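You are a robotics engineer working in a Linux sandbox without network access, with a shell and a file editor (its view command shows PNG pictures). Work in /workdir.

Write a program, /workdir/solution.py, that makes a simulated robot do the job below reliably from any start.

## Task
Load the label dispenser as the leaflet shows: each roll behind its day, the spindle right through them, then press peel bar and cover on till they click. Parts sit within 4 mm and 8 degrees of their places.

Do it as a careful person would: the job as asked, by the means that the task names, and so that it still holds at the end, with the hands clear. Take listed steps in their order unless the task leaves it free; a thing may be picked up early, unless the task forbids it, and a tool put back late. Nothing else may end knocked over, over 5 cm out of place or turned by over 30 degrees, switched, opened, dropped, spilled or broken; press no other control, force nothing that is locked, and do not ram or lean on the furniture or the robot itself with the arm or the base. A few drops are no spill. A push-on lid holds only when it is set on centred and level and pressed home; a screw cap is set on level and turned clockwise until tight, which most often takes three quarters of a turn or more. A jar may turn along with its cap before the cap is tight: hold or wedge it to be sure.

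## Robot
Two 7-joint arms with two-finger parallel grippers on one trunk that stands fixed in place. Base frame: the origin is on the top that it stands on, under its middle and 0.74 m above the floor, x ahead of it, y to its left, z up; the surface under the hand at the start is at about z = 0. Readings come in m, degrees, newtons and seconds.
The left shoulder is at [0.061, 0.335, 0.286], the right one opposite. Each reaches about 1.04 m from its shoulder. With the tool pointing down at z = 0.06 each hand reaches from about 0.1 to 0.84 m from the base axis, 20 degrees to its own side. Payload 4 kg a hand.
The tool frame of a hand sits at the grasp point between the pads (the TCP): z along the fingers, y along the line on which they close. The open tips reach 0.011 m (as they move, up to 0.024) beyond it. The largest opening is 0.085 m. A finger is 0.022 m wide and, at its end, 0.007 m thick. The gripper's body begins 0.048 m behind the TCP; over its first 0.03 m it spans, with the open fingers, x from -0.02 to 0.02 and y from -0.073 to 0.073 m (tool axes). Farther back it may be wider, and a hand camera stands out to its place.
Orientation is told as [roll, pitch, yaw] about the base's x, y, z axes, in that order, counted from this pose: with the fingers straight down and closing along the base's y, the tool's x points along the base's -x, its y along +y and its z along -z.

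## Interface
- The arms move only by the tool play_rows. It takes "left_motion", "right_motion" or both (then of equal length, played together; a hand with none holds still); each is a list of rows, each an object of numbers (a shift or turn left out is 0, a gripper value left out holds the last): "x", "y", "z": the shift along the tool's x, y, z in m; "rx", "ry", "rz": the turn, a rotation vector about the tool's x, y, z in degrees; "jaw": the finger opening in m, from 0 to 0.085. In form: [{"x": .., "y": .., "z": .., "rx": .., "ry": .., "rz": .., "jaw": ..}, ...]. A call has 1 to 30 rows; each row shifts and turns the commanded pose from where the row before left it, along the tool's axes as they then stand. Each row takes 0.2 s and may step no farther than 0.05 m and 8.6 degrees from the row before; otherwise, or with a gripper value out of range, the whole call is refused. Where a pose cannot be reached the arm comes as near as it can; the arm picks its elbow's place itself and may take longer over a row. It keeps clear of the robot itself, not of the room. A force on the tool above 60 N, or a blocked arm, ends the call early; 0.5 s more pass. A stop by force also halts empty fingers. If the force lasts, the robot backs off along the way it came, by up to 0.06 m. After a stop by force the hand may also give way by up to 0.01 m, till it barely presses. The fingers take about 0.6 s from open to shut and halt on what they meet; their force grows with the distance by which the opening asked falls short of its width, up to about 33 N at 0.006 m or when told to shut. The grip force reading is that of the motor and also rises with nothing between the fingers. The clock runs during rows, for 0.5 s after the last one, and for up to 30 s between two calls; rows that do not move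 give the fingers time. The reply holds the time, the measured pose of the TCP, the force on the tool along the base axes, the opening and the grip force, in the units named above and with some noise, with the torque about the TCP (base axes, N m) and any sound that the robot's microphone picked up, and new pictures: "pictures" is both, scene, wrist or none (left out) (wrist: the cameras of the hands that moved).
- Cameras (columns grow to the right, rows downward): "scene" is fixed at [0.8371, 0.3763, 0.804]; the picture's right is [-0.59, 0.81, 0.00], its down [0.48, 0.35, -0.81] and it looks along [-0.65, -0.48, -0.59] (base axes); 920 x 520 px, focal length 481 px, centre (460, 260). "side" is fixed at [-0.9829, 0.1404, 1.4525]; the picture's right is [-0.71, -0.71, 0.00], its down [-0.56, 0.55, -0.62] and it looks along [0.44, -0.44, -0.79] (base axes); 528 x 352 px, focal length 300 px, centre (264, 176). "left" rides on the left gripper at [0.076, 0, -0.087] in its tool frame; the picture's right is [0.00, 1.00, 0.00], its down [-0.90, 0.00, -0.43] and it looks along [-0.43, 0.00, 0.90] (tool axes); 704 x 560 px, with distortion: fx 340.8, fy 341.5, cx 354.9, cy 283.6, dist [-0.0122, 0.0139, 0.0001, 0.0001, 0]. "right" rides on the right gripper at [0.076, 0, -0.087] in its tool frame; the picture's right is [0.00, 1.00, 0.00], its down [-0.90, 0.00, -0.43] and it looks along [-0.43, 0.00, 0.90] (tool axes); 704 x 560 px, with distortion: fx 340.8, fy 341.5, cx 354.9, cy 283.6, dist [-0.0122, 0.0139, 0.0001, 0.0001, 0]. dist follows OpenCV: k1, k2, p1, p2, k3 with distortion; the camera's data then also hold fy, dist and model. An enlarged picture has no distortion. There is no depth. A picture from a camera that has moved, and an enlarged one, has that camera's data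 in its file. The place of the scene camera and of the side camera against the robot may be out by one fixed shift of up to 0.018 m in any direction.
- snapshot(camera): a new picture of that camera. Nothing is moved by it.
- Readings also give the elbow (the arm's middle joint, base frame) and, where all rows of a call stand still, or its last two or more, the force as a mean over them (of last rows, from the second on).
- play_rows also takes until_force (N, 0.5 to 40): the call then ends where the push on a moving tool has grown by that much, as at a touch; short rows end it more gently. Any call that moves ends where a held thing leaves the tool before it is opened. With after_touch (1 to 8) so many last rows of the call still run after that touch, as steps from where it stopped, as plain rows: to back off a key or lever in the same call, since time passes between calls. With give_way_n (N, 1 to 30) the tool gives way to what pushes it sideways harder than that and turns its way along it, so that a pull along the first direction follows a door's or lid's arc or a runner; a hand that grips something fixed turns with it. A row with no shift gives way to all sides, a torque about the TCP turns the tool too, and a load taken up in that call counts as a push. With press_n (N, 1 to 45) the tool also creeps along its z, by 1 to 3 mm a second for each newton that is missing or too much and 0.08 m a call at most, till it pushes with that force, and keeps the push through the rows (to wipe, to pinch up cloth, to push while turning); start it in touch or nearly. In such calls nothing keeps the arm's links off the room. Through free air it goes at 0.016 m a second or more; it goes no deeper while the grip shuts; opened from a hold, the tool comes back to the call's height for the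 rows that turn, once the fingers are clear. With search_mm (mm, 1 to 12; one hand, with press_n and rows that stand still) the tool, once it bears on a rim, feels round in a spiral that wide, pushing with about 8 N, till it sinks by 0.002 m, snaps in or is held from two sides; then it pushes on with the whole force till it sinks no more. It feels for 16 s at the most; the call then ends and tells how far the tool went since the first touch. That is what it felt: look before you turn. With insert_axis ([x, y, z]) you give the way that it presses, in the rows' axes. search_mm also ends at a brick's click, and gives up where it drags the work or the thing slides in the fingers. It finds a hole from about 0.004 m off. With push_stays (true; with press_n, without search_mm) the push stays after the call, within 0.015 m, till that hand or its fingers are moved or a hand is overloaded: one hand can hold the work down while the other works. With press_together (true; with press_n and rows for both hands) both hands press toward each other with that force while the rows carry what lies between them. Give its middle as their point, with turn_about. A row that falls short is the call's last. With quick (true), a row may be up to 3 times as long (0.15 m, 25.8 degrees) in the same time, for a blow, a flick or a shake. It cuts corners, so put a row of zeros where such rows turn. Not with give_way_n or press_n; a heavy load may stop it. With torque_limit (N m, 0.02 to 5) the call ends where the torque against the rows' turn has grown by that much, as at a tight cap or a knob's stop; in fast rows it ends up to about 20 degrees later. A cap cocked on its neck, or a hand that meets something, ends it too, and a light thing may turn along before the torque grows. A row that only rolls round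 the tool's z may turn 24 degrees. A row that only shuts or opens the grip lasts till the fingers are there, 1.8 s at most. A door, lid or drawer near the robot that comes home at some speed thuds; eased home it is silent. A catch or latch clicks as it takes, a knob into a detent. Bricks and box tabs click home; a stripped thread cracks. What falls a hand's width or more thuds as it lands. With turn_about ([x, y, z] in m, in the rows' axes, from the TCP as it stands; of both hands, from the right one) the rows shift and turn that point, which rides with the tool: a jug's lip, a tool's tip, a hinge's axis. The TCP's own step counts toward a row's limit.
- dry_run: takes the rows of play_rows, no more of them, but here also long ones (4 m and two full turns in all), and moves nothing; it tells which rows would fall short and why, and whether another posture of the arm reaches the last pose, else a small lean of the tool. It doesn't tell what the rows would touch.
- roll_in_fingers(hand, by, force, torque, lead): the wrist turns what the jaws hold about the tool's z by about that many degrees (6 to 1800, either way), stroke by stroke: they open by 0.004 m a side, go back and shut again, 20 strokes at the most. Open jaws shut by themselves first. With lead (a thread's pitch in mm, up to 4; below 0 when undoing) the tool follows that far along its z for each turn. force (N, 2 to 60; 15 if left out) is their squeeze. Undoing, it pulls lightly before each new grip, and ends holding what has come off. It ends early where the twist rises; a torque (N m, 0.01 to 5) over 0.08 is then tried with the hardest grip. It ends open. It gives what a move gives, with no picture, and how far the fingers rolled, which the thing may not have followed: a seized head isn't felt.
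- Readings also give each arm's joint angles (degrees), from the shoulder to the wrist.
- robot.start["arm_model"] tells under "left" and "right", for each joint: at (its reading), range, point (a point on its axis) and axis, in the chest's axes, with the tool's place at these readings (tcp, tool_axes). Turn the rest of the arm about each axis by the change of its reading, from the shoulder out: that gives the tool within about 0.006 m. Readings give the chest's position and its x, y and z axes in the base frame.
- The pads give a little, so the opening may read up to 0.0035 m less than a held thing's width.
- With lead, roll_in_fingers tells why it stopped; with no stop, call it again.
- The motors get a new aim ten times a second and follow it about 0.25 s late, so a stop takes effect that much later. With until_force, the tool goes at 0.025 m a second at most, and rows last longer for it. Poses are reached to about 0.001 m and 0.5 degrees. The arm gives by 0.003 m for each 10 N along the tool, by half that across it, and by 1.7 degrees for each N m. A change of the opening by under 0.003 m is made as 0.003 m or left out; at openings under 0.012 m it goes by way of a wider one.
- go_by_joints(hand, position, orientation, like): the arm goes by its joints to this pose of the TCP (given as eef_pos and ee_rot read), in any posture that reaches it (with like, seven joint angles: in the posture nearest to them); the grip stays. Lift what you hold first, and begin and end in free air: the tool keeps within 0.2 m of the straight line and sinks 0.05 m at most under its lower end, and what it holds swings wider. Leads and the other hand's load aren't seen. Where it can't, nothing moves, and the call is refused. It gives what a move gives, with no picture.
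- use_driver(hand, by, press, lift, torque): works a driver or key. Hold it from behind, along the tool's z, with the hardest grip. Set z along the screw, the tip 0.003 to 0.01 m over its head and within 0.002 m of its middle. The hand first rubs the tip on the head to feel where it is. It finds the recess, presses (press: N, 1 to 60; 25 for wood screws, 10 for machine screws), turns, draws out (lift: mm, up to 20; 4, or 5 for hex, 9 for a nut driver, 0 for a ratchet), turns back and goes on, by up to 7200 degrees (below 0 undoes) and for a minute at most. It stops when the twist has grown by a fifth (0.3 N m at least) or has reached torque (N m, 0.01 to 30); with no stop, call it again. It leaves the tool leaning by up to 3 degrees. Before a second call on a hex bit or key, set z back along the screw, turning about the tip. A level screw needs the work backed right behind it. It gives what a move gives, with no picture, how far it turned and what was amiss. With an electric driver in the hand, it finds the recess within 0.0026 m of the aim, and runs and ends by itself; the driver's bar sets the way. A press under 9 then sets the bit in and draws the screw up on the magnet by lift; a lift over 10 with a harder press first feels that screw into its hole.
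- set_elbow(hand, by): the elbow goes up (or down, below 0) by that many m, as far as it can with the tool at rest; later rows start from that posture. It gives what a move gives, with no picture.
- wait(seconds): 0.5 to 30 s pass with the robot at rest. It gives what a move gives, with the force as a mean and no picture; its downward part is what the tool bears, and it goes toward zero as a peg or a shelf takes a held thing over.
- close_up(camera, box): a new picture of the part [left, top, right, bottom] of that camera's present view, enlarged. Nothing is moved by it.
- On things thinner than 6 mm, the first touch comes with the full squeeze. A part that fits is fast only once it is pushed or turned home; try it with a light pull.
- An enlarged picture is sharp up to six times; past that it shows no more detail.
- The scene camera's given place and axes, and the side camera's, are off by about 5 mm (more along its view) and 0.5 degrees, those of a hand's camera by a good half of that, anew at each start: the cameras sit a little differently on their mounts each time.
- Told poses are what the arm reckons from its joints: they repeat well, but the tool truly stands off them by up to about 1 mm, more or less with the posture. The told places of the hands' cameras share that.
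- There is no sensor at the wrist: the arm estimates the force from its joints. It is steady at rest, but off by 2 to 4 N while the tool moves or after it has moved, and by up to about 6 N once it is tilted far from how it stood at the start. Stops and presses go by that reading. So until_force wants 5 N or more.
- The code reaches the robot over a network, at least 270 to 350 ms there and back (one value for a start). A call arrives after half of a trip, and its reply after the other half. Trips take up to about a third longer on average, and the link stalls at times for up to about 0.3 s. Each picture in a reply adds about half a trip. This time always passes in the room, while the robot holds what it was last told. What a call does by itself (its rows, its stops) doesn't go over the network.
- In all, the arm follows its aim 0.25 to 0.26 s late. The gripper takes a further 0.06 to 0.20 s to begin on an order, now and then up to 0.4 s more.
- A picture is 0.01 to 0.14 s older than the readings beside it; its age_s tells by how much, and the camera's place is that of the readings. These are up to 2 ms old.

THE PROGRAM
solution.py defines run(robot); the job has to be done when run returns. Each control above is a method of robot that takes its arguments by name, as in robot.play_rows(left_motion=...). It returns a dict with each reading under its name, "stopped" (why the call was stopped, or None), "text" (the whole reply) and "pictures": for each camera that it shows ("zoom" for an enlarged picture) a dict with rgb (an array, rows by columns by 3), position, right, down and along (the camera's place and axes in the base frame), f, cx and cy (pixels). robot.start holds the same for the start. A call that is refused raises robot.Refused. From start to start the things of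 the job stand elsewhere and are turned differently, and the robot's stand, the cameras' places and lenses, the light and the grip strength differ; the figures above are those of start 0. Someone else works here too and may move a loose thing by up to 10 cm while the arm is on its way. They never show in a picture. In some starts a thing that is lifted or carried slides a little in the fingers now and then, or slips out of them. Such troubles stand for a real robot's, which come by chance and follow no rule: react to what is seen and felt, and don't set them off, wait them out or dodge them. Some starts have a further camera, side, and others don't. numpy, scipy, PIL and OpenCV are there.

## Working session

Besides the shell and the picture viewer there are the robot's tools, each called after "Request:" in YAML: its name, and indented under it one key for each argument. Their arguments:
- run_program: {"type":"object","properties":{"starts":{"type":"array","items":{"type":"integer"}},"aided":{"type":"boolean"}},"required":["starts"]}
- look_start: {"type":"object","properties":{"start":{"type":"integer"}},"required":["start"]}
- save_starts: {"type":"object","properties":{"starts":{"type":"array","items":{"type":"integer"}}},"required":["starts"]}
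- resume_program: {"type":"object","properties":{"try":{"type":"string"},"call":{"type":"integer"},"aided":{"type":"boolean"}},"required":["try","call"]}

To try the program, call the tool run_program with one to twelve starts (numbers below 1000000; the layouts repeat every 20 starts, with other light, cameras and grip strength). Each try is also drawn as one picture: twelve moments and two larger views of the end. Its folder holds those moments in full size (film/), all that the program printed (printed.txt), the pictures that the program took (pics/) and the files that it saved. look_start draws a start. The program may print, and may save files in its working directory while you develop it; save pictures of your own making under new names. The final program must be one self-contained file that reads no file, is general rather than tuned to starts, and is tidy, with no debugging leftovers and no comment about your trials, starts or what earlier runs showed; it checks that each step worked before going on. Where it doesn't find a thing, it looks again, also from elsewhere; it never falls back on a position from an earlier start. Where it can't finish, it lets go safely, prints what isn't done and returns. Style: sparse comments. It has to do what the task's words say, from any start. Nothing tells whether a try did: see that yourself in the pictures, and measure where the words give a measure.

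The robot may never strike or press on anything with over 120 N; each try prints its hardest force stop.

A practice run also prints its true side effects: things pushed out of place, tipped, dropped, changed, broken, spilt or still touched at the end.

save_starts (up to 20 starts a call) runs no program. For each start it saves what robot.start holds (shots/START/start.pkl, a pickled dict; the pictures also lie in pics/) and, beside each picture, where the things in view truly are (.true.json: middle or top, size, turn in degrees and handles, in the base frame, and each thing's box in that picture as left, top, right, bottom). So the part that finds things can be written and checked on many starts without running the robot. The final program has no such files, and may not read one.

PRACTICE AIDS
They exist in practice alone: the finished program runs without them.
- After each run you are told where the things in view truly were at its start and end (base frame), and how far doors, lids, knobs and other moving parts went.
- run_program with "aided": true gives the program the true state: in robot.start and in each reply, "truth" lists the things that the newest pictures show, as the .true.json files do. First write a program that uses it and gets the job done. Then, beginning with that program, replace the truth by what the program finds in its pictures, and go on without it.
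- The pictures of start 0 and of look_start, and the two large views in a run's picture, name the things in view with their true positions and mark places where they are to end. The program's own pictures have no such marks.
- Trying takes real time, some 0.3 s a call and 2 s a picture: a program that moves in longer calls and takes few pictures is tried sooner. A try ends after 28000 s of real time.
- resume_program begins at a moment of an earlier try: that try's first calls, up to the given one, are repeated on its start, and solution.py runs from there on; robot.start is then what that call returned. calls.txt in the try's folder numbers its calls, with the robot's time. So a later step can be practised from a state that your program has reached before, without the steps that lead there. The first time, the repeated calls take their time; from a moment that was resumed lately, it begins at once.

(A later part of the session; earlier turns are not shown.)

View /workdir/tmp/sc0.png

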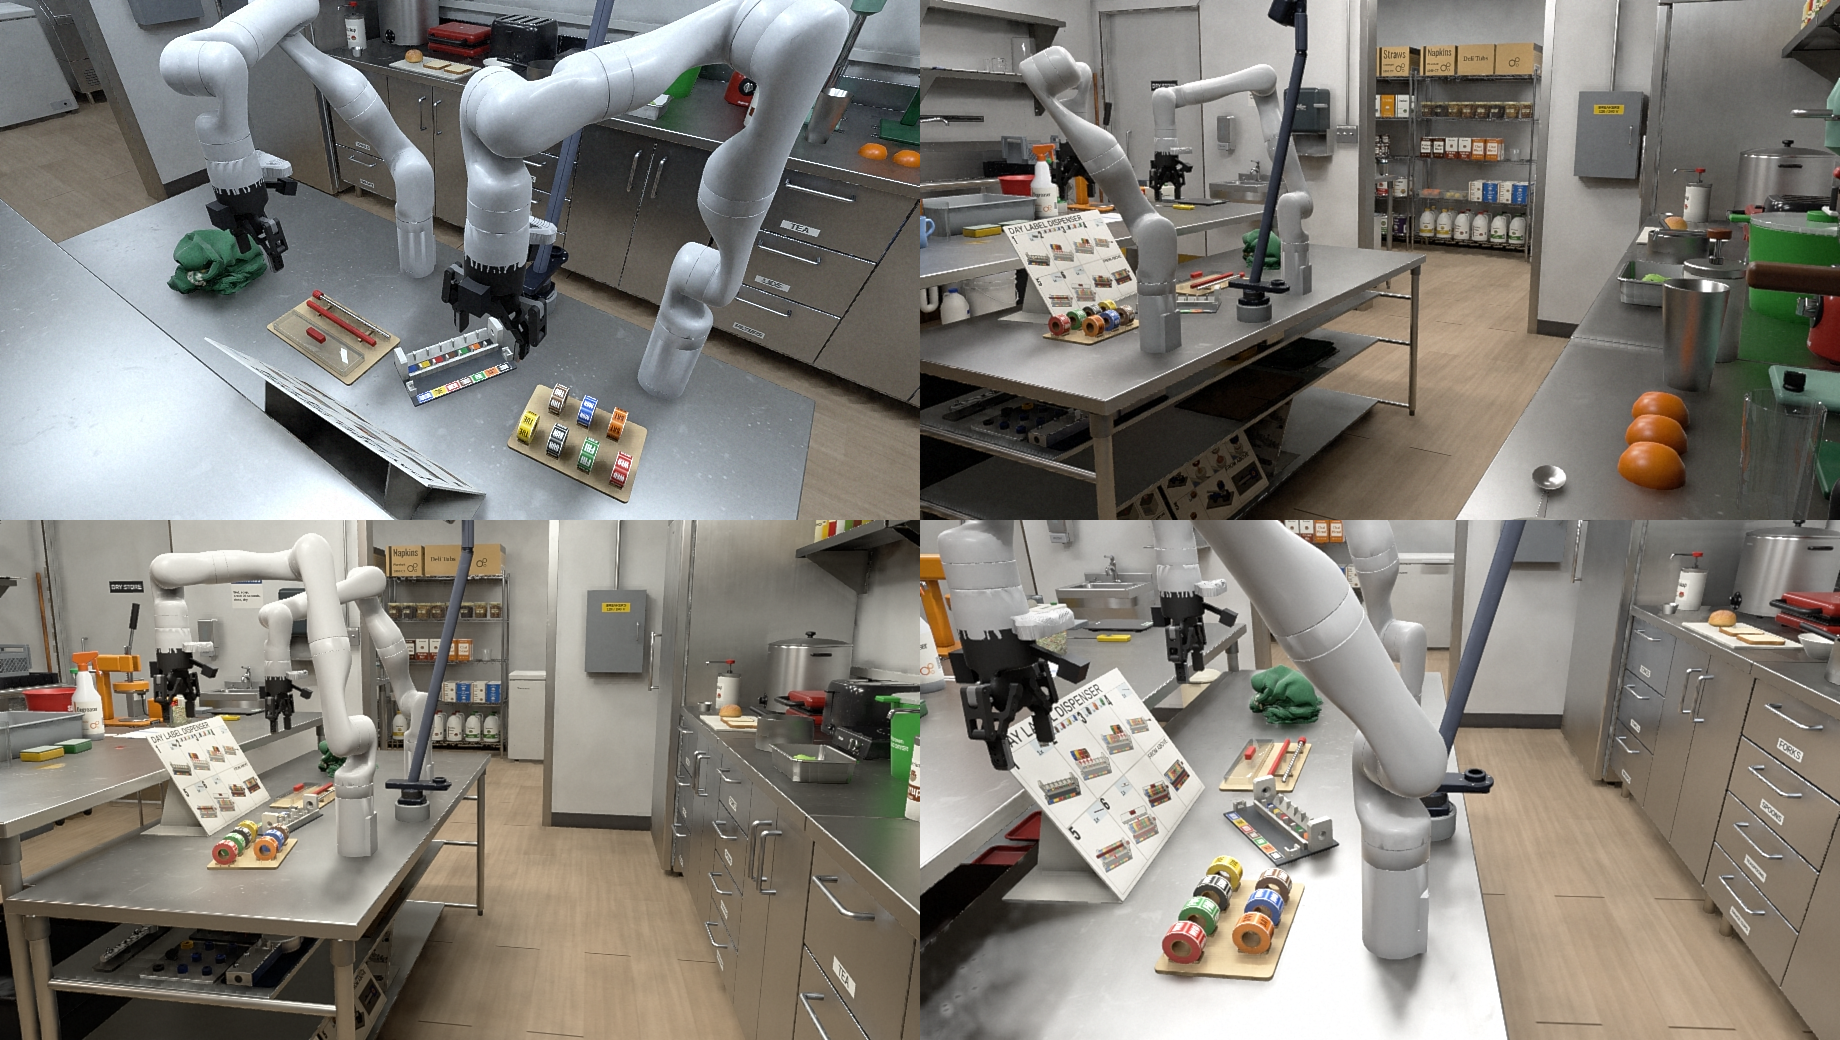

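View /workdir/tmp/sc2.png

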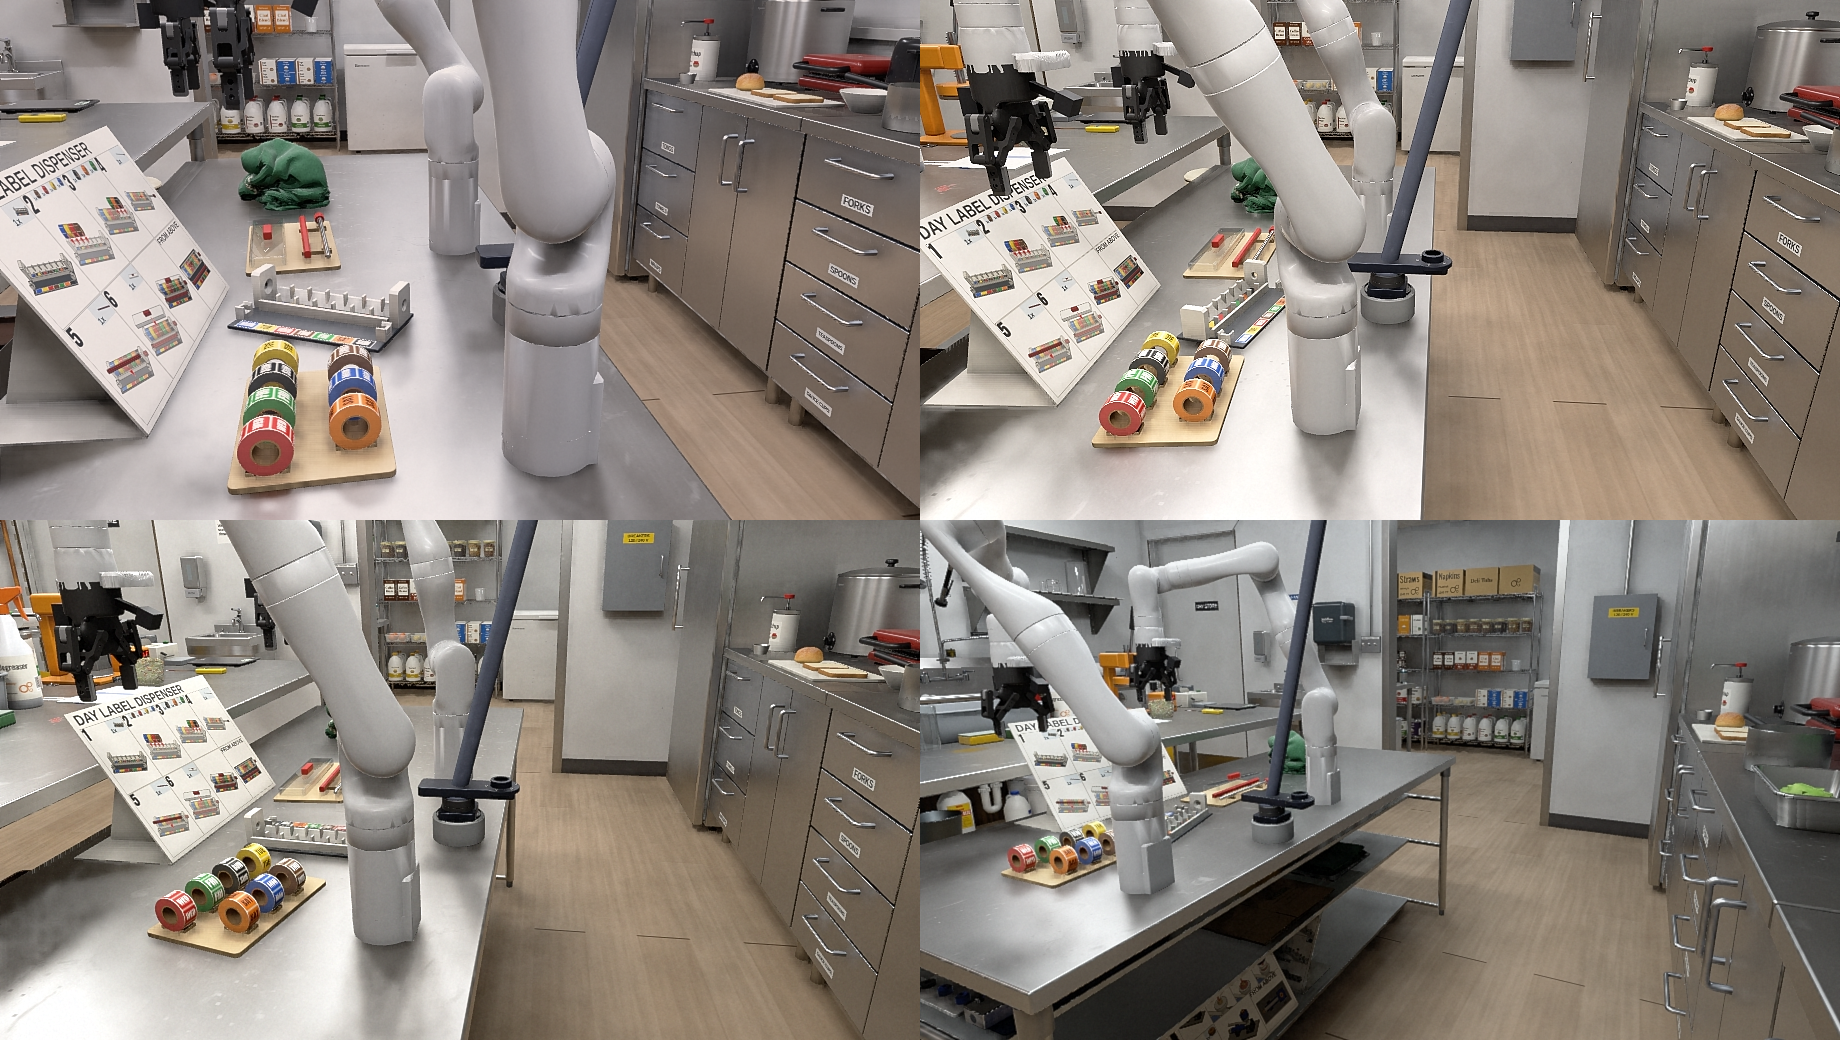

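```bash
cd /workdir; cat > lib0.py <<'EOF'
import numpy as np, pickle, cv2
from scipy.spatial.transform import Rotation as Rot
R0 = np.diag([-1.0, 1.0, -1.0])
def rot(axis, deg): return Rot.from_euler(axis, deg, degrees=True).as_matrix()
def ori(roll=0, pitch=0, yaw=0): return Rot.from_euler('xyz', [roll, pitch, yaw], degrees=True).as_matrix() @ R0
class Rig:
    def __init__(s, robot):
        s.r = robot; s.last = robot.start; s.n = 0
    def pose(s, h):
        return np.array(s.last[h + '_eef_pos']), ori(*s.last[h + '_ee_rot'])
    def rows(s, h, way, step=0.04, turn=8.0):
        p, R = s.pose(h); out = []
        for (p1, R1) in way:
            p1 = np.array(p1, float)
            rv = Rot.from_matrix(R.T @ R1).as_rotvec()
            n = max(1, int(np.ceil(max(np.linalg.norm(p1 - p) / step, np.degrees(np.linalg.norm(rv)) / turn))))
            for i in range(n):
                d = R.T @ (p1 - p) / (n - i)
                w = np.degrees(rv) / n
                out.append(dict(x=d[0], y=d[1], z=d[2], rx=w[0], ry=w[1], rz=w[2]))
                p = p + R @ d; R = R @ Rot.from_rotvec(rv / n).as_matrix()
        return [{k: float(v) for k, v in r.items()} for r in out]
    def play(s, h, rows, **kw):
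        for i in range(0, len(rows), 30):
            s.last = s.r.play_rows(**{h + '_motion': rows[i:i + 30]}, **kw)
            if s.last['stopped']: print('STOP', s.last['stopped']); break
        return s.last
    def go(s, h, p, R, jaw=None, step=0.04, **kw):
        rows = s.rows(h, [(p, R)], step)
        if jaw is not None: rows[0]['jaw'] = jaw
        s.play(h, rows, **kw)
        q, Q = s.pose(h)
        print(h, 'go', np.round(p, 4), 'err', np.round((q - p) * 1000, 1), round(np.degrees(Rot.from_matrix(Q.T @ R).magnitude()), 2), s.last[h + '_joint angles'], s.last[h + '_contact_force'])
        return s.last
    def snap(s, cam, name, box=None):
        r = s.r.snapshot(camera=cam) if box is None else s.r.close_up(camera=cam, box=box)
        p = list(r['pictures'].values())[0]
        d = dict(p); d['truth'] = r.get('truth'); d['state'] = {k: v for k, v in s.last.items() if k not in ('pictures', 'text')}
        pickle.dump(d, open(name + '.pkl', 'wb')); cv2.imwrite(name + '.png', p['rgb'][:, :, ::-1])
        return p
EOF
cat lib0.py > solution.py; cat >> solution.py <<'EOF'
def run(robot):
    g = Rig(robot)
    print(robot.start['truth'])
    g.go('right', [0.40, -0.35, 0.3], ori())
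    g.go('left', [0.36, -0.03, 0.36], ori(0, -45, 0))
    print(g.last['text'])
    g.snap('left', 'leaf')
    for i, b in enumerate([[150, 50, 360, 220], [350, 50, 560, 220], [120, 190, 360, 380], [350, 190, 590, 380]]):
        p = g.snap('left', 'leaf%d' % i, b)
        print({k: (v if k != 'rgb' else v.shape) for k, v in p.items()})
    g.go('left', [0.30, -0.04, 0.22], ori(0, 25, 0))
    g.snap('left', 'disp_top')
    g.go('left', [0.30, 0.25, 0.22], ori(0, 25, 0))
    g.snap('left', 'rolls_top')
    g.go('right', [0.38, -0.32, 0.2], ori(0, 25, 0))
    g.snap('right', 'parts_top')
EOF
```

```text
(no output)
```

Request:
run_program:
  starts: [0]
  aided: true

```text
start 0: the program ran to its end; ended at 15 s after 13 calls; force stops 0; side effects: none; picture: runs/002_start0/film.png
truly, at the start (base frame, m): label dispenser middle [0.28, -0.039, 0.032], turned 151.0 degrees; monday label roll middle [0.244, 0.243, 0.034], turned 7.0 degrees; tuesday label roll middle [0.339, 0.17, 0.034], turned 7.0 degrees; wednesday label roll middle [0.319, 0.336, 0.034], turned 7.0 degrees; thursday label roll middle [0.25, 0.187, 0.034], turned 7.0 degrees; friday label roll middle [0.326, 0.281, 0.034], turned 7.0 degrees; saturday label roll middle [0.237, 0.298, 0.034], turned 7.0 degrees; sunday label roll middle [0.332, 0.225, 0.034], turned 7.0 degrees; roll spindle middle [0.312, -0.321, 0.021], turned 179.0 degrees; peel bar middle [0.347, -0.32, 0.023], turned -91.0 degrees; dispenser cover middle [0.414, -0.321, 0.025], turned -91.0 degrees; parts rest middle [0.372, -0.32, 0.01], turned -91.0 degrees; label dispenser leaflet middle [0.581, -0.036, 0.133], turned -87.0 degrees; roll board middle [0.286, 0.248, 0.007], turned -83.0 degrees
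truly, at the end (base frame, m): label dispenser middle [0.28, -0.039, 0.032], turned 151.0 degrees; monday label roll middle [0.244, 0.243, 0.034], turned 7.0 degrees; tuesday label roll middle [0.339, 0.17, 0.034], turned 7.0 degrees; wednesday label roll middle [0.319, 0.336, 0.034], turned 7.0 degrees; thursday label roll middle [0.25, 0.187, 0.034], turned 7.0 degrees; friday label roll middle [0.326, 0.281, 0.034], turned 7.0 degrees; saturday label roll middle [0.237, 0.298, 0.034], turned 7.0 degrees; sunday label roll middle [0.332, 0.225, 0.034], turned 7.0 degrees; roll spindle middle [0.312, -0.321, 0.021], turned 179.0 degrees; peel bar middle [0.347, -0.32, 0.023], turned -91.0 degrees; dispenser cover middle [0.414, -0.321, 0.025], turned -91.0 degrees; parts rest middle [0.372, -0.32, 0.01], turned -91.0 degrees; roll board middle [0.286, 0.248, 0.007], turned -83.0 degrees; label dispenser leaflet middle [0.581, -0.036, 0.133], turned -87.0 degrees; green t-shirt middle [0.392, -0.727, 0.044], its own corners (two of the hem, then the upper outer ends) [[0.297, -0.737, 0.005], [0.402, -0.708, 0.002], [0.312, -0.857, 0.012], [0.322, -0.667, 0.001]], the middle of its top edge [0.503, -0.76, 0.005], 12% lying open
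name': 'roll board', 'centre': [0.286, 0.248, 0.007], 'size': [0.22, 0.16, 0.013], 'yaw': -83.0, 'tilt': 0, 'foot_top_z': [0.0, 0.013]}]
right go [ 0.4  -0.35  0.3 ] err [1.  0.9 0.4] 0.1 [-62.9, 20.9, -79.1, 100.3, 21.1, 76.4, 159.4] [0.1, -1.2, -1.8]
left go [ 0.36 -0.03  0.36] err [ 0.  -0.9  0.4] 0.36 [64.2, 11.7, -15.5, 100.9, 51.9, 68.3, 79.8] [0.6, -1.9, 1.5]
t: 4.2
left_eef_pos: [0.36, -0.0309, 0.3604]
left_ee_rot: [-0.2, -44.8, 0.4]
left_contact_force: [0.6, -1.9, 1.5]
left_torque: [0.44, 0.57, 0.16]
left_gripper_width: 0.0851
left_finger_force: 0.0
left_joint angles: [64.2, 11.7, -15.5, 100.9, 51.9, 68.3, 79.8]
left_elbow: [0.1011, 0.257, 0.698]
right_eef_pos: [0.4011, -0.3493, 0.3003]
right_ee_rot: [0.0, 0.0, 0.0]
right_contact_force: [0.2, -1.4, -1.8]
right_torque: [0.32, 0.02, 0.07]
right_gripper_width: 0.0851
right_finger_force: 0.1
right_joint angles: [-62.8, 20.9, -79.0, 100.3, 21.1, 76.5, 159.4]
right_elbow: [0.1168, -0.463, 0.681]
left joints allow a turn about the tool's z of: [100.0, -260.0]
chest position: [0.0001, 0.0, 0.2858]
chest axes: [[1.0, 0.0, 0.0], [0.0, 1.0, 0.0], [0.0, 0.0, 1.0]]
{'position': array([ 0.2459, -0.031 ,  0.3676]), 'right': array([-0.0028,  1.    , -0.0017]), 'down': array([0.3362, 0.0025, 0.9418]), 'along': array([ 0.9418,  0.0021, -0.3362]), 'f': 1127.1, 'cx': 683.3, 'cy': 773.3, 'age_s': 0.074, 'rgb': (563, 704, 3)}
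{'position': array([ 0.2459, -0.031 ,  0.3677]), 'right': array([-0.0029,  1.    , -0.0019]), 'down': array([0.3363, 0.0027, 0.9418]), 'along': array([ 0.9418,  0.0021, -0.3363]), 'f': 1127.1, 'cx': 20.0, 'cy': 773.3, 'age_s': 0.078, 'rgb': (563, 704, 3)}
{'position': array([ 0.2459, -0.031 ,  0.3677]), 'right': array([-0.0029,  1.    , -0.0018]), 'down': array([0.3363, 0.0027, 0.9418]), 'along': array([ 0.9418,  0.0021, -0.3363]), 'f': 996.7, 'cx': 689.0, 'cy': 277.5, 'age_s': 0.095, 'rgb': (563, 704, 3)}
{'position': array([ 0.2459, -0.031 ,  0.3677]), 'right': array([-0.0029,  1.    , -0.0017]), 'down': array([0.3363, 0.0026, 0.9418]), 'along': array([ 0.9418,  0.0022, -0.3364]), 'f': 997.0, 'cx': 14.4, 'cy': 277.5, 'age_s': 0.089, 'rgb': (563, 704, 3)}
left go [ 0.3  -0.04  0.22] err [0.3 1.5 0.2] 0.3 [32.0, 36.6, -22.0, 79.7, -6.5, 81.8, 130.4] [-1.3, 0.1, -0.8]
left go [0.3  0.25 0.22] err [-0.9  0.9 -0.1] 0.27 [-1.3, 18.5, -17.1, 108.7, -1.3, 77.7, 164.8] [0.2, 0.7, -0.9]
right go [ 0.38 -0.32  0.2 ] err [-1.1 -0.1 -0.9] 0.28 [-35.3, 42.1, -61.2, 96.2, 25.0, 87.0, 146.6] [-0.1, -0.3, -0.2]
```

```bash
cd /workdir; ls -R runs/002_start0; cat runs/002_start0/calls.txt
```

```text
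runs/002_start0:
calls.txt
disp_top.pkl
disp_top.png
film
film.png
leaf.pkl
leaf.png
leaf0.pkl
leaf0.png
leaf1.pkl
leaf1.png
leaf2.pkl
leaf2.png
leaf3.pkl
leaf3.png
parts_top.pkl
parts_top.png
pics
printed.txt
rolls_top.pkl
rolls_top.png
solution.py

runs/002_start0/film:
00_0s.png
01_0s.png
02_5s.png
03_5s.png
04_5s.png
05_5s.png
06_12s.png
07_12s.png
08_12s.png
09_12s.png
10_15s.png
11_15s.png

runs/002_start0/pics:
000_left.json
000_left.png
000_right.json
000_right.png
000_scene.json
000_scene.png
000_side.json
000_side.png
003_left.json
003_left.png
004_zoom.json
004_zoom.png
005_zoom.json
005_zoom.png
007_zoom.json
007_zoom.png
008_zoom.json
008_zoom.png
010_left.json
010_left.png
013_left.json
013_left.png
015_right.json
015_right.png
1 2.1 s play_rows
2 4.2 s play_rows
3 4.5 s snapshot
4 4.9 s close_up
5 5.4 s close_up
6 5.8 s close_up
7 6.3 s close_up
8 9.2 s play_rows
9 9.5 s snapshot
10 12.2 s play_rows
11 12.5 s snapshot
12 14.2 s play_rows
13 14.5 s snapshot
```

View /workdir/runs/002_start0/leaf.png

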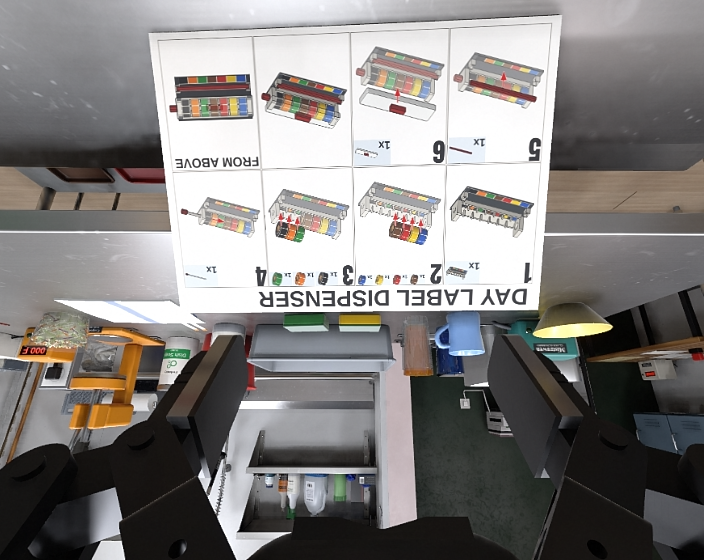

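View /workdir/runs/002_start0/disp_top.png

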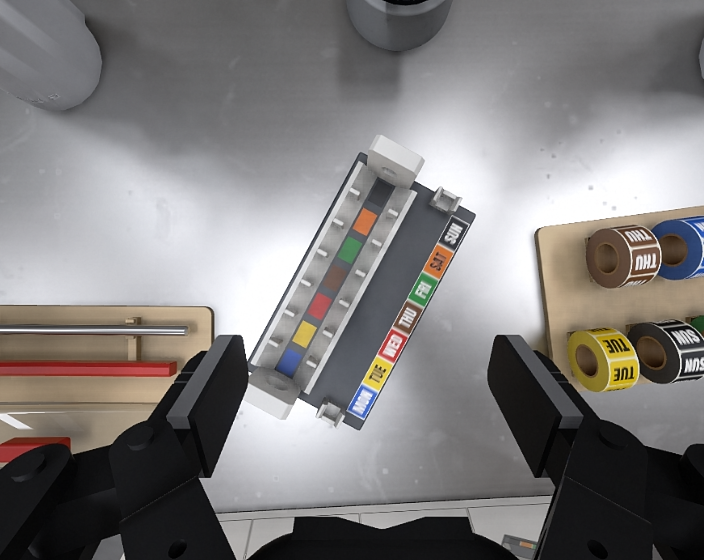

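View /workdir/runs/002_start0/rolls_top.png

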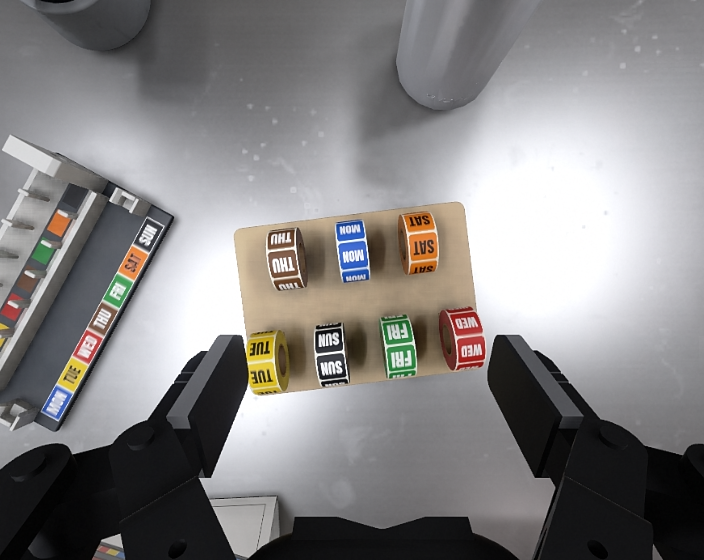

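View /workdir/runs/002_start0/parts_top.png

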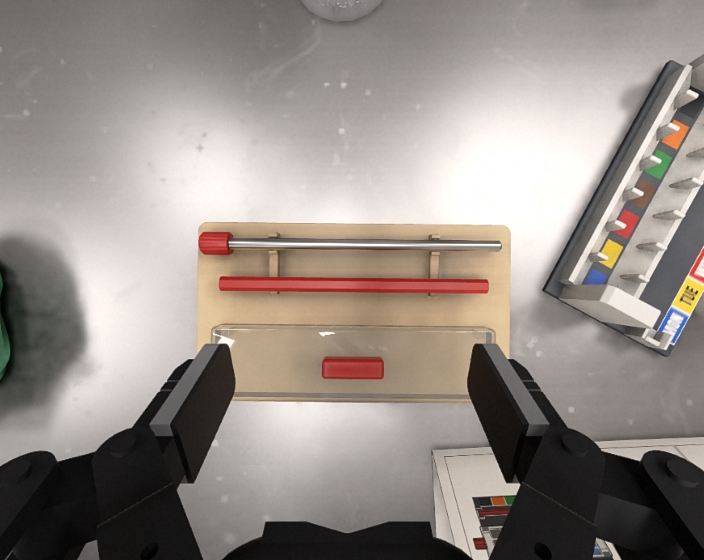

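```bash
cd /workdir; cat lib0.py > solution.py; cat >> solution.py <<'EOF'
CAM = np.array([0.076, 0, -0.087])
def view(g, h, target, dist, tilt, yaw):
    # camera looks at target from dist, tilt degrees off vertical
    R = ori(0, 25.5 - tilt, yaw)
    along = R @ np.array([-0.431, 0, 0.902])
    c = np.array(target) - along * dist
    return g.go(h, c - R @ CAM, R)
def run(robot):
    g = Rig(robot)
    g.go('right', [0.40, -0.40, 0.3], ori())
    g.go('left', [0.36, -0.03, 0.36], ori(0, -45, 0))
    k = 0
    for y0, y1 in [(165, 295), (25, 165)]:
        for x0, x1 in [(435, 555), (340, 460), (245, 365), (155, 275)]:
            k += 1
            g.snap('left', 'leaf%d' % k, [x0 - 10, y0, x1 + 10, y1])
    D = np.array([0.28, -0.039, 0.02])
    g.go('left', [0.3, -0.03, 0.25], ori(0, 0, 0))
    k = 0
    for dist, tilt, yaw in [(0.27, 0, -29), (0.27, 35, -29), (0.27, 45, -74), (0.27, 40, -119), (0.27, 0, -119), (0.27, 0, 0), (0.27, 0, 61), (0.27, 40, 61)]:
        view(g, 'left', D, dist, tilt, yaw)
        k += 1
        g.snap('left', 'd%d' % k)
        g.snap('left', 'dz%d' % k, [175, 110, 535, 440])
EOF
```

```text
(no output)
```

Request:
run_program:
  starts: [0]
  aided: true

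```text
start 0: the program ran to its end; ended at 35 s after 35 calls; force stops 0; side effects: none; picture: runs/003_start0/film.png
truly, at the start (base frame, m): label dispenser middle [0.28, -0.039, 0.032], turned 151.0 degrees; monday label roll middle [0.244, 0.243, 0.034], turned 7.0 degrees; tuesday label roll middle [0.339, 0.17, 0.034], turned 7.0 degrees; wednesday label roll middle [0.319, 0.336, 0.034], turned 7.0 degrees; thursday label roll middle [0.25, 0.187, 0.034], turned 7.0 degrees; friday label roll middle [0.326, 0.281, 0.034], turned 7.0 degrees; saturday label roll middle [0.237, 0.298, 0.034], turned 7.0 degrees; sunday label roll middle [0.332, 0.225, 0.034], turned 7.0 degrees; roll spindle middle [0.312, -0.321, 0.021], turned 179.0 degrees; peel bar middle [0.347, -0.32, 0.023], turned -91.0 degrees; dispenser cover middle [0.414, -0.321, 0.025], turned -91.0 degrees; parts rest middle [0.372, -0.32, 0.01], turned -91.0 degrees; label dispenser leaflet middle [0.581, -0.036, 0.133], turned -87.0 degrees; roll board middle [0.286, 0.248, 0.007], turned -83.0 degrees
truly, at the end (base frame, m): label dispenser middle [0.28, -0.039, 0.032], turned 151.0 degrees; monday label roll middle [0.244, 0.243, 0.034], turned 7.0 degrees; tuesday label roll middle [0.339, 0.17, 0.034], turned 7.0 degrees; wednesday label roll middle [0.319, 0.336, 0.034], turned 7.0 degrees; thursday label roll middle [0.25, 0.187, 0.034], turned 7.0 degrees; friday label roll middle [0.326, 0.281, 0.034], turned 7.0 degrees; saturday label roll middle [0.237, 0.298, 0.034], turned 7.0 degrees; sunday label roll middle [0.332, 0.225, 0.034], turned 7.0 degrees; roll spindle middle [0.312, -0.321, 0.021], turned 179.0 degrees; peel bar middle [0.347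, -0.32, 0.023], turned -91.0 degrees; dispenser cover middle [0.414, -0.321, 0.025], turned -91.0 degrees; parts rest middle [0.372, -0.32, 0.01], turned -91.0 degrees; label dispenser leaflet middle [0.581, -0.036, 0.133], turned -87.0 degrees; roll board middle [0.286, 0.248, 0.007], turned -83.0 degrees; green t-shirt middle [0.392, -0.727, 0.044], its own corners (two of the hem, then the upper outer ends) [[0.297, -0.737, 0.005], [0.402, -0.708, 0.002], [0.312, -0.857, 0.012], [0.322, -0.667, 0.001]], the middle of its top edge [0.503, -0.76, 0.005], 12% lying open
right go [ 0.4 -0.4  0.3] err [-0.4 -0.2 -0.3] 0.32 [-71.5, 26.5, -85.4, 99.8, 26.9, 78.9, 161.3] [0.5, -0.4, -1.1]
left go [ 0.36 -0.03  0.36] err [ 0.  -0.9  0.4] 0.13 [64.1, 11.7, -15.8, 101.0, 52.1, 68.2, 80.0] [0.3, -1.6, 0.7]
left go [ 0.3  -0.03  0.25] err [-0.3 -0.4 -0.3] 0.64 [41.9, 21.2, -20.4, 92.8, 8.4, 67.1, 115.9] [-0.7, -0.2, -0.8]
left go [ 0.3071 -0.054   0.1787] err [-0.4  1.1 -0.7] 0.43 [37.9, 46.9, -25.8, 70.1, 5.4, 88.9, 147.7] [0.3, 1.0, -0.3]
left go [ 0.2226 -0.0072  0.1677] err [ 0.4 -0.1 -0.3] 0.39 [49.7, 16.7, -23.9, 118.8, 20.8, 40.4, 121.2] [0.3, -0.5, -0.4]
left go [0.2551 0.0478 0.1541] err [ 0.3 -0.7  0.7] 0.28 [-3.0, 18.6, -61.2, 133.9, 28.9, 20.6, 174.2] [-0.4, -0.8, 0.3]
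left go [0.318  0.0295 0.1614] err [-2.9  1.2 -0. ] 1.65 [7.3, 96.3, -133.4, 112.9, 78.5, 117.3, 175.5] [-0.7, 0.3, 0.1]
left go [ 0.265  -0.0661  0.1787] err [ 2.   7.3 -2.2] 2.62 [37.7, 70.8, -92.8, 83.9, 69.6, 117.5, 175.4] [1.1, 0.2, 0.2]
left go [ 0.311  -0.039   0.1787] err [ 0.4  0.  -0.4] 0.32 [11.3, 59.1, -72.2, 80.4, 30.9, 83.8, 100.0] [-1.0, 1.2, -1.4]
left go [ 0.295  -0.0119  0.1787] err [0.5 0.8 0.1] 0.29 [-7.3, 38.7, -66.7, 111.9, 17.1, 41.4, 56.4] [-0.8, -0.3, 0.0]
left go [ 0.242  -0.1075  0.1614] err [-0.1 -1.   0.5] 0.36 [52.5, 43.2, -38.5, 82.3, 34.0, 77.4, 21.2] [-0.8, -0.4, 0.0]
```

```bash
cd /workdir; python3 -c "
import cv2,numpy as np
r='runs/003_start0/'
a=[cv2.resize(cv2.imread(r+f'leaf{k}.png')[::-1,::-1],(560,540)) for k in range(1,9)]
cv2.imwrite('tmp/a.png',np.vstack([np.hstack(a[:3]),np.hstack(a[3:6])]))
cv2.imwrite('tmp/b.png',np.hstack([cv2.imread(r+f'leaf{k}.png')[::-1,::-1][:560] for k in (7,8)]))
a=[cv2.imread(r+f'dz{k}.png') for k in range(1,9)]
print(a[0].shape)
cv2.imwrite('tmp/c.png',np.vstack([np.hstack(a[:2]),np.hstack(a[2:4])]))
cv2.imwrite('tmp/d.png',np.vstack([np.hstack(a[4:6]),np.hstack(a[6:8])]))
"
```

```text
(563, 704, 3)
```

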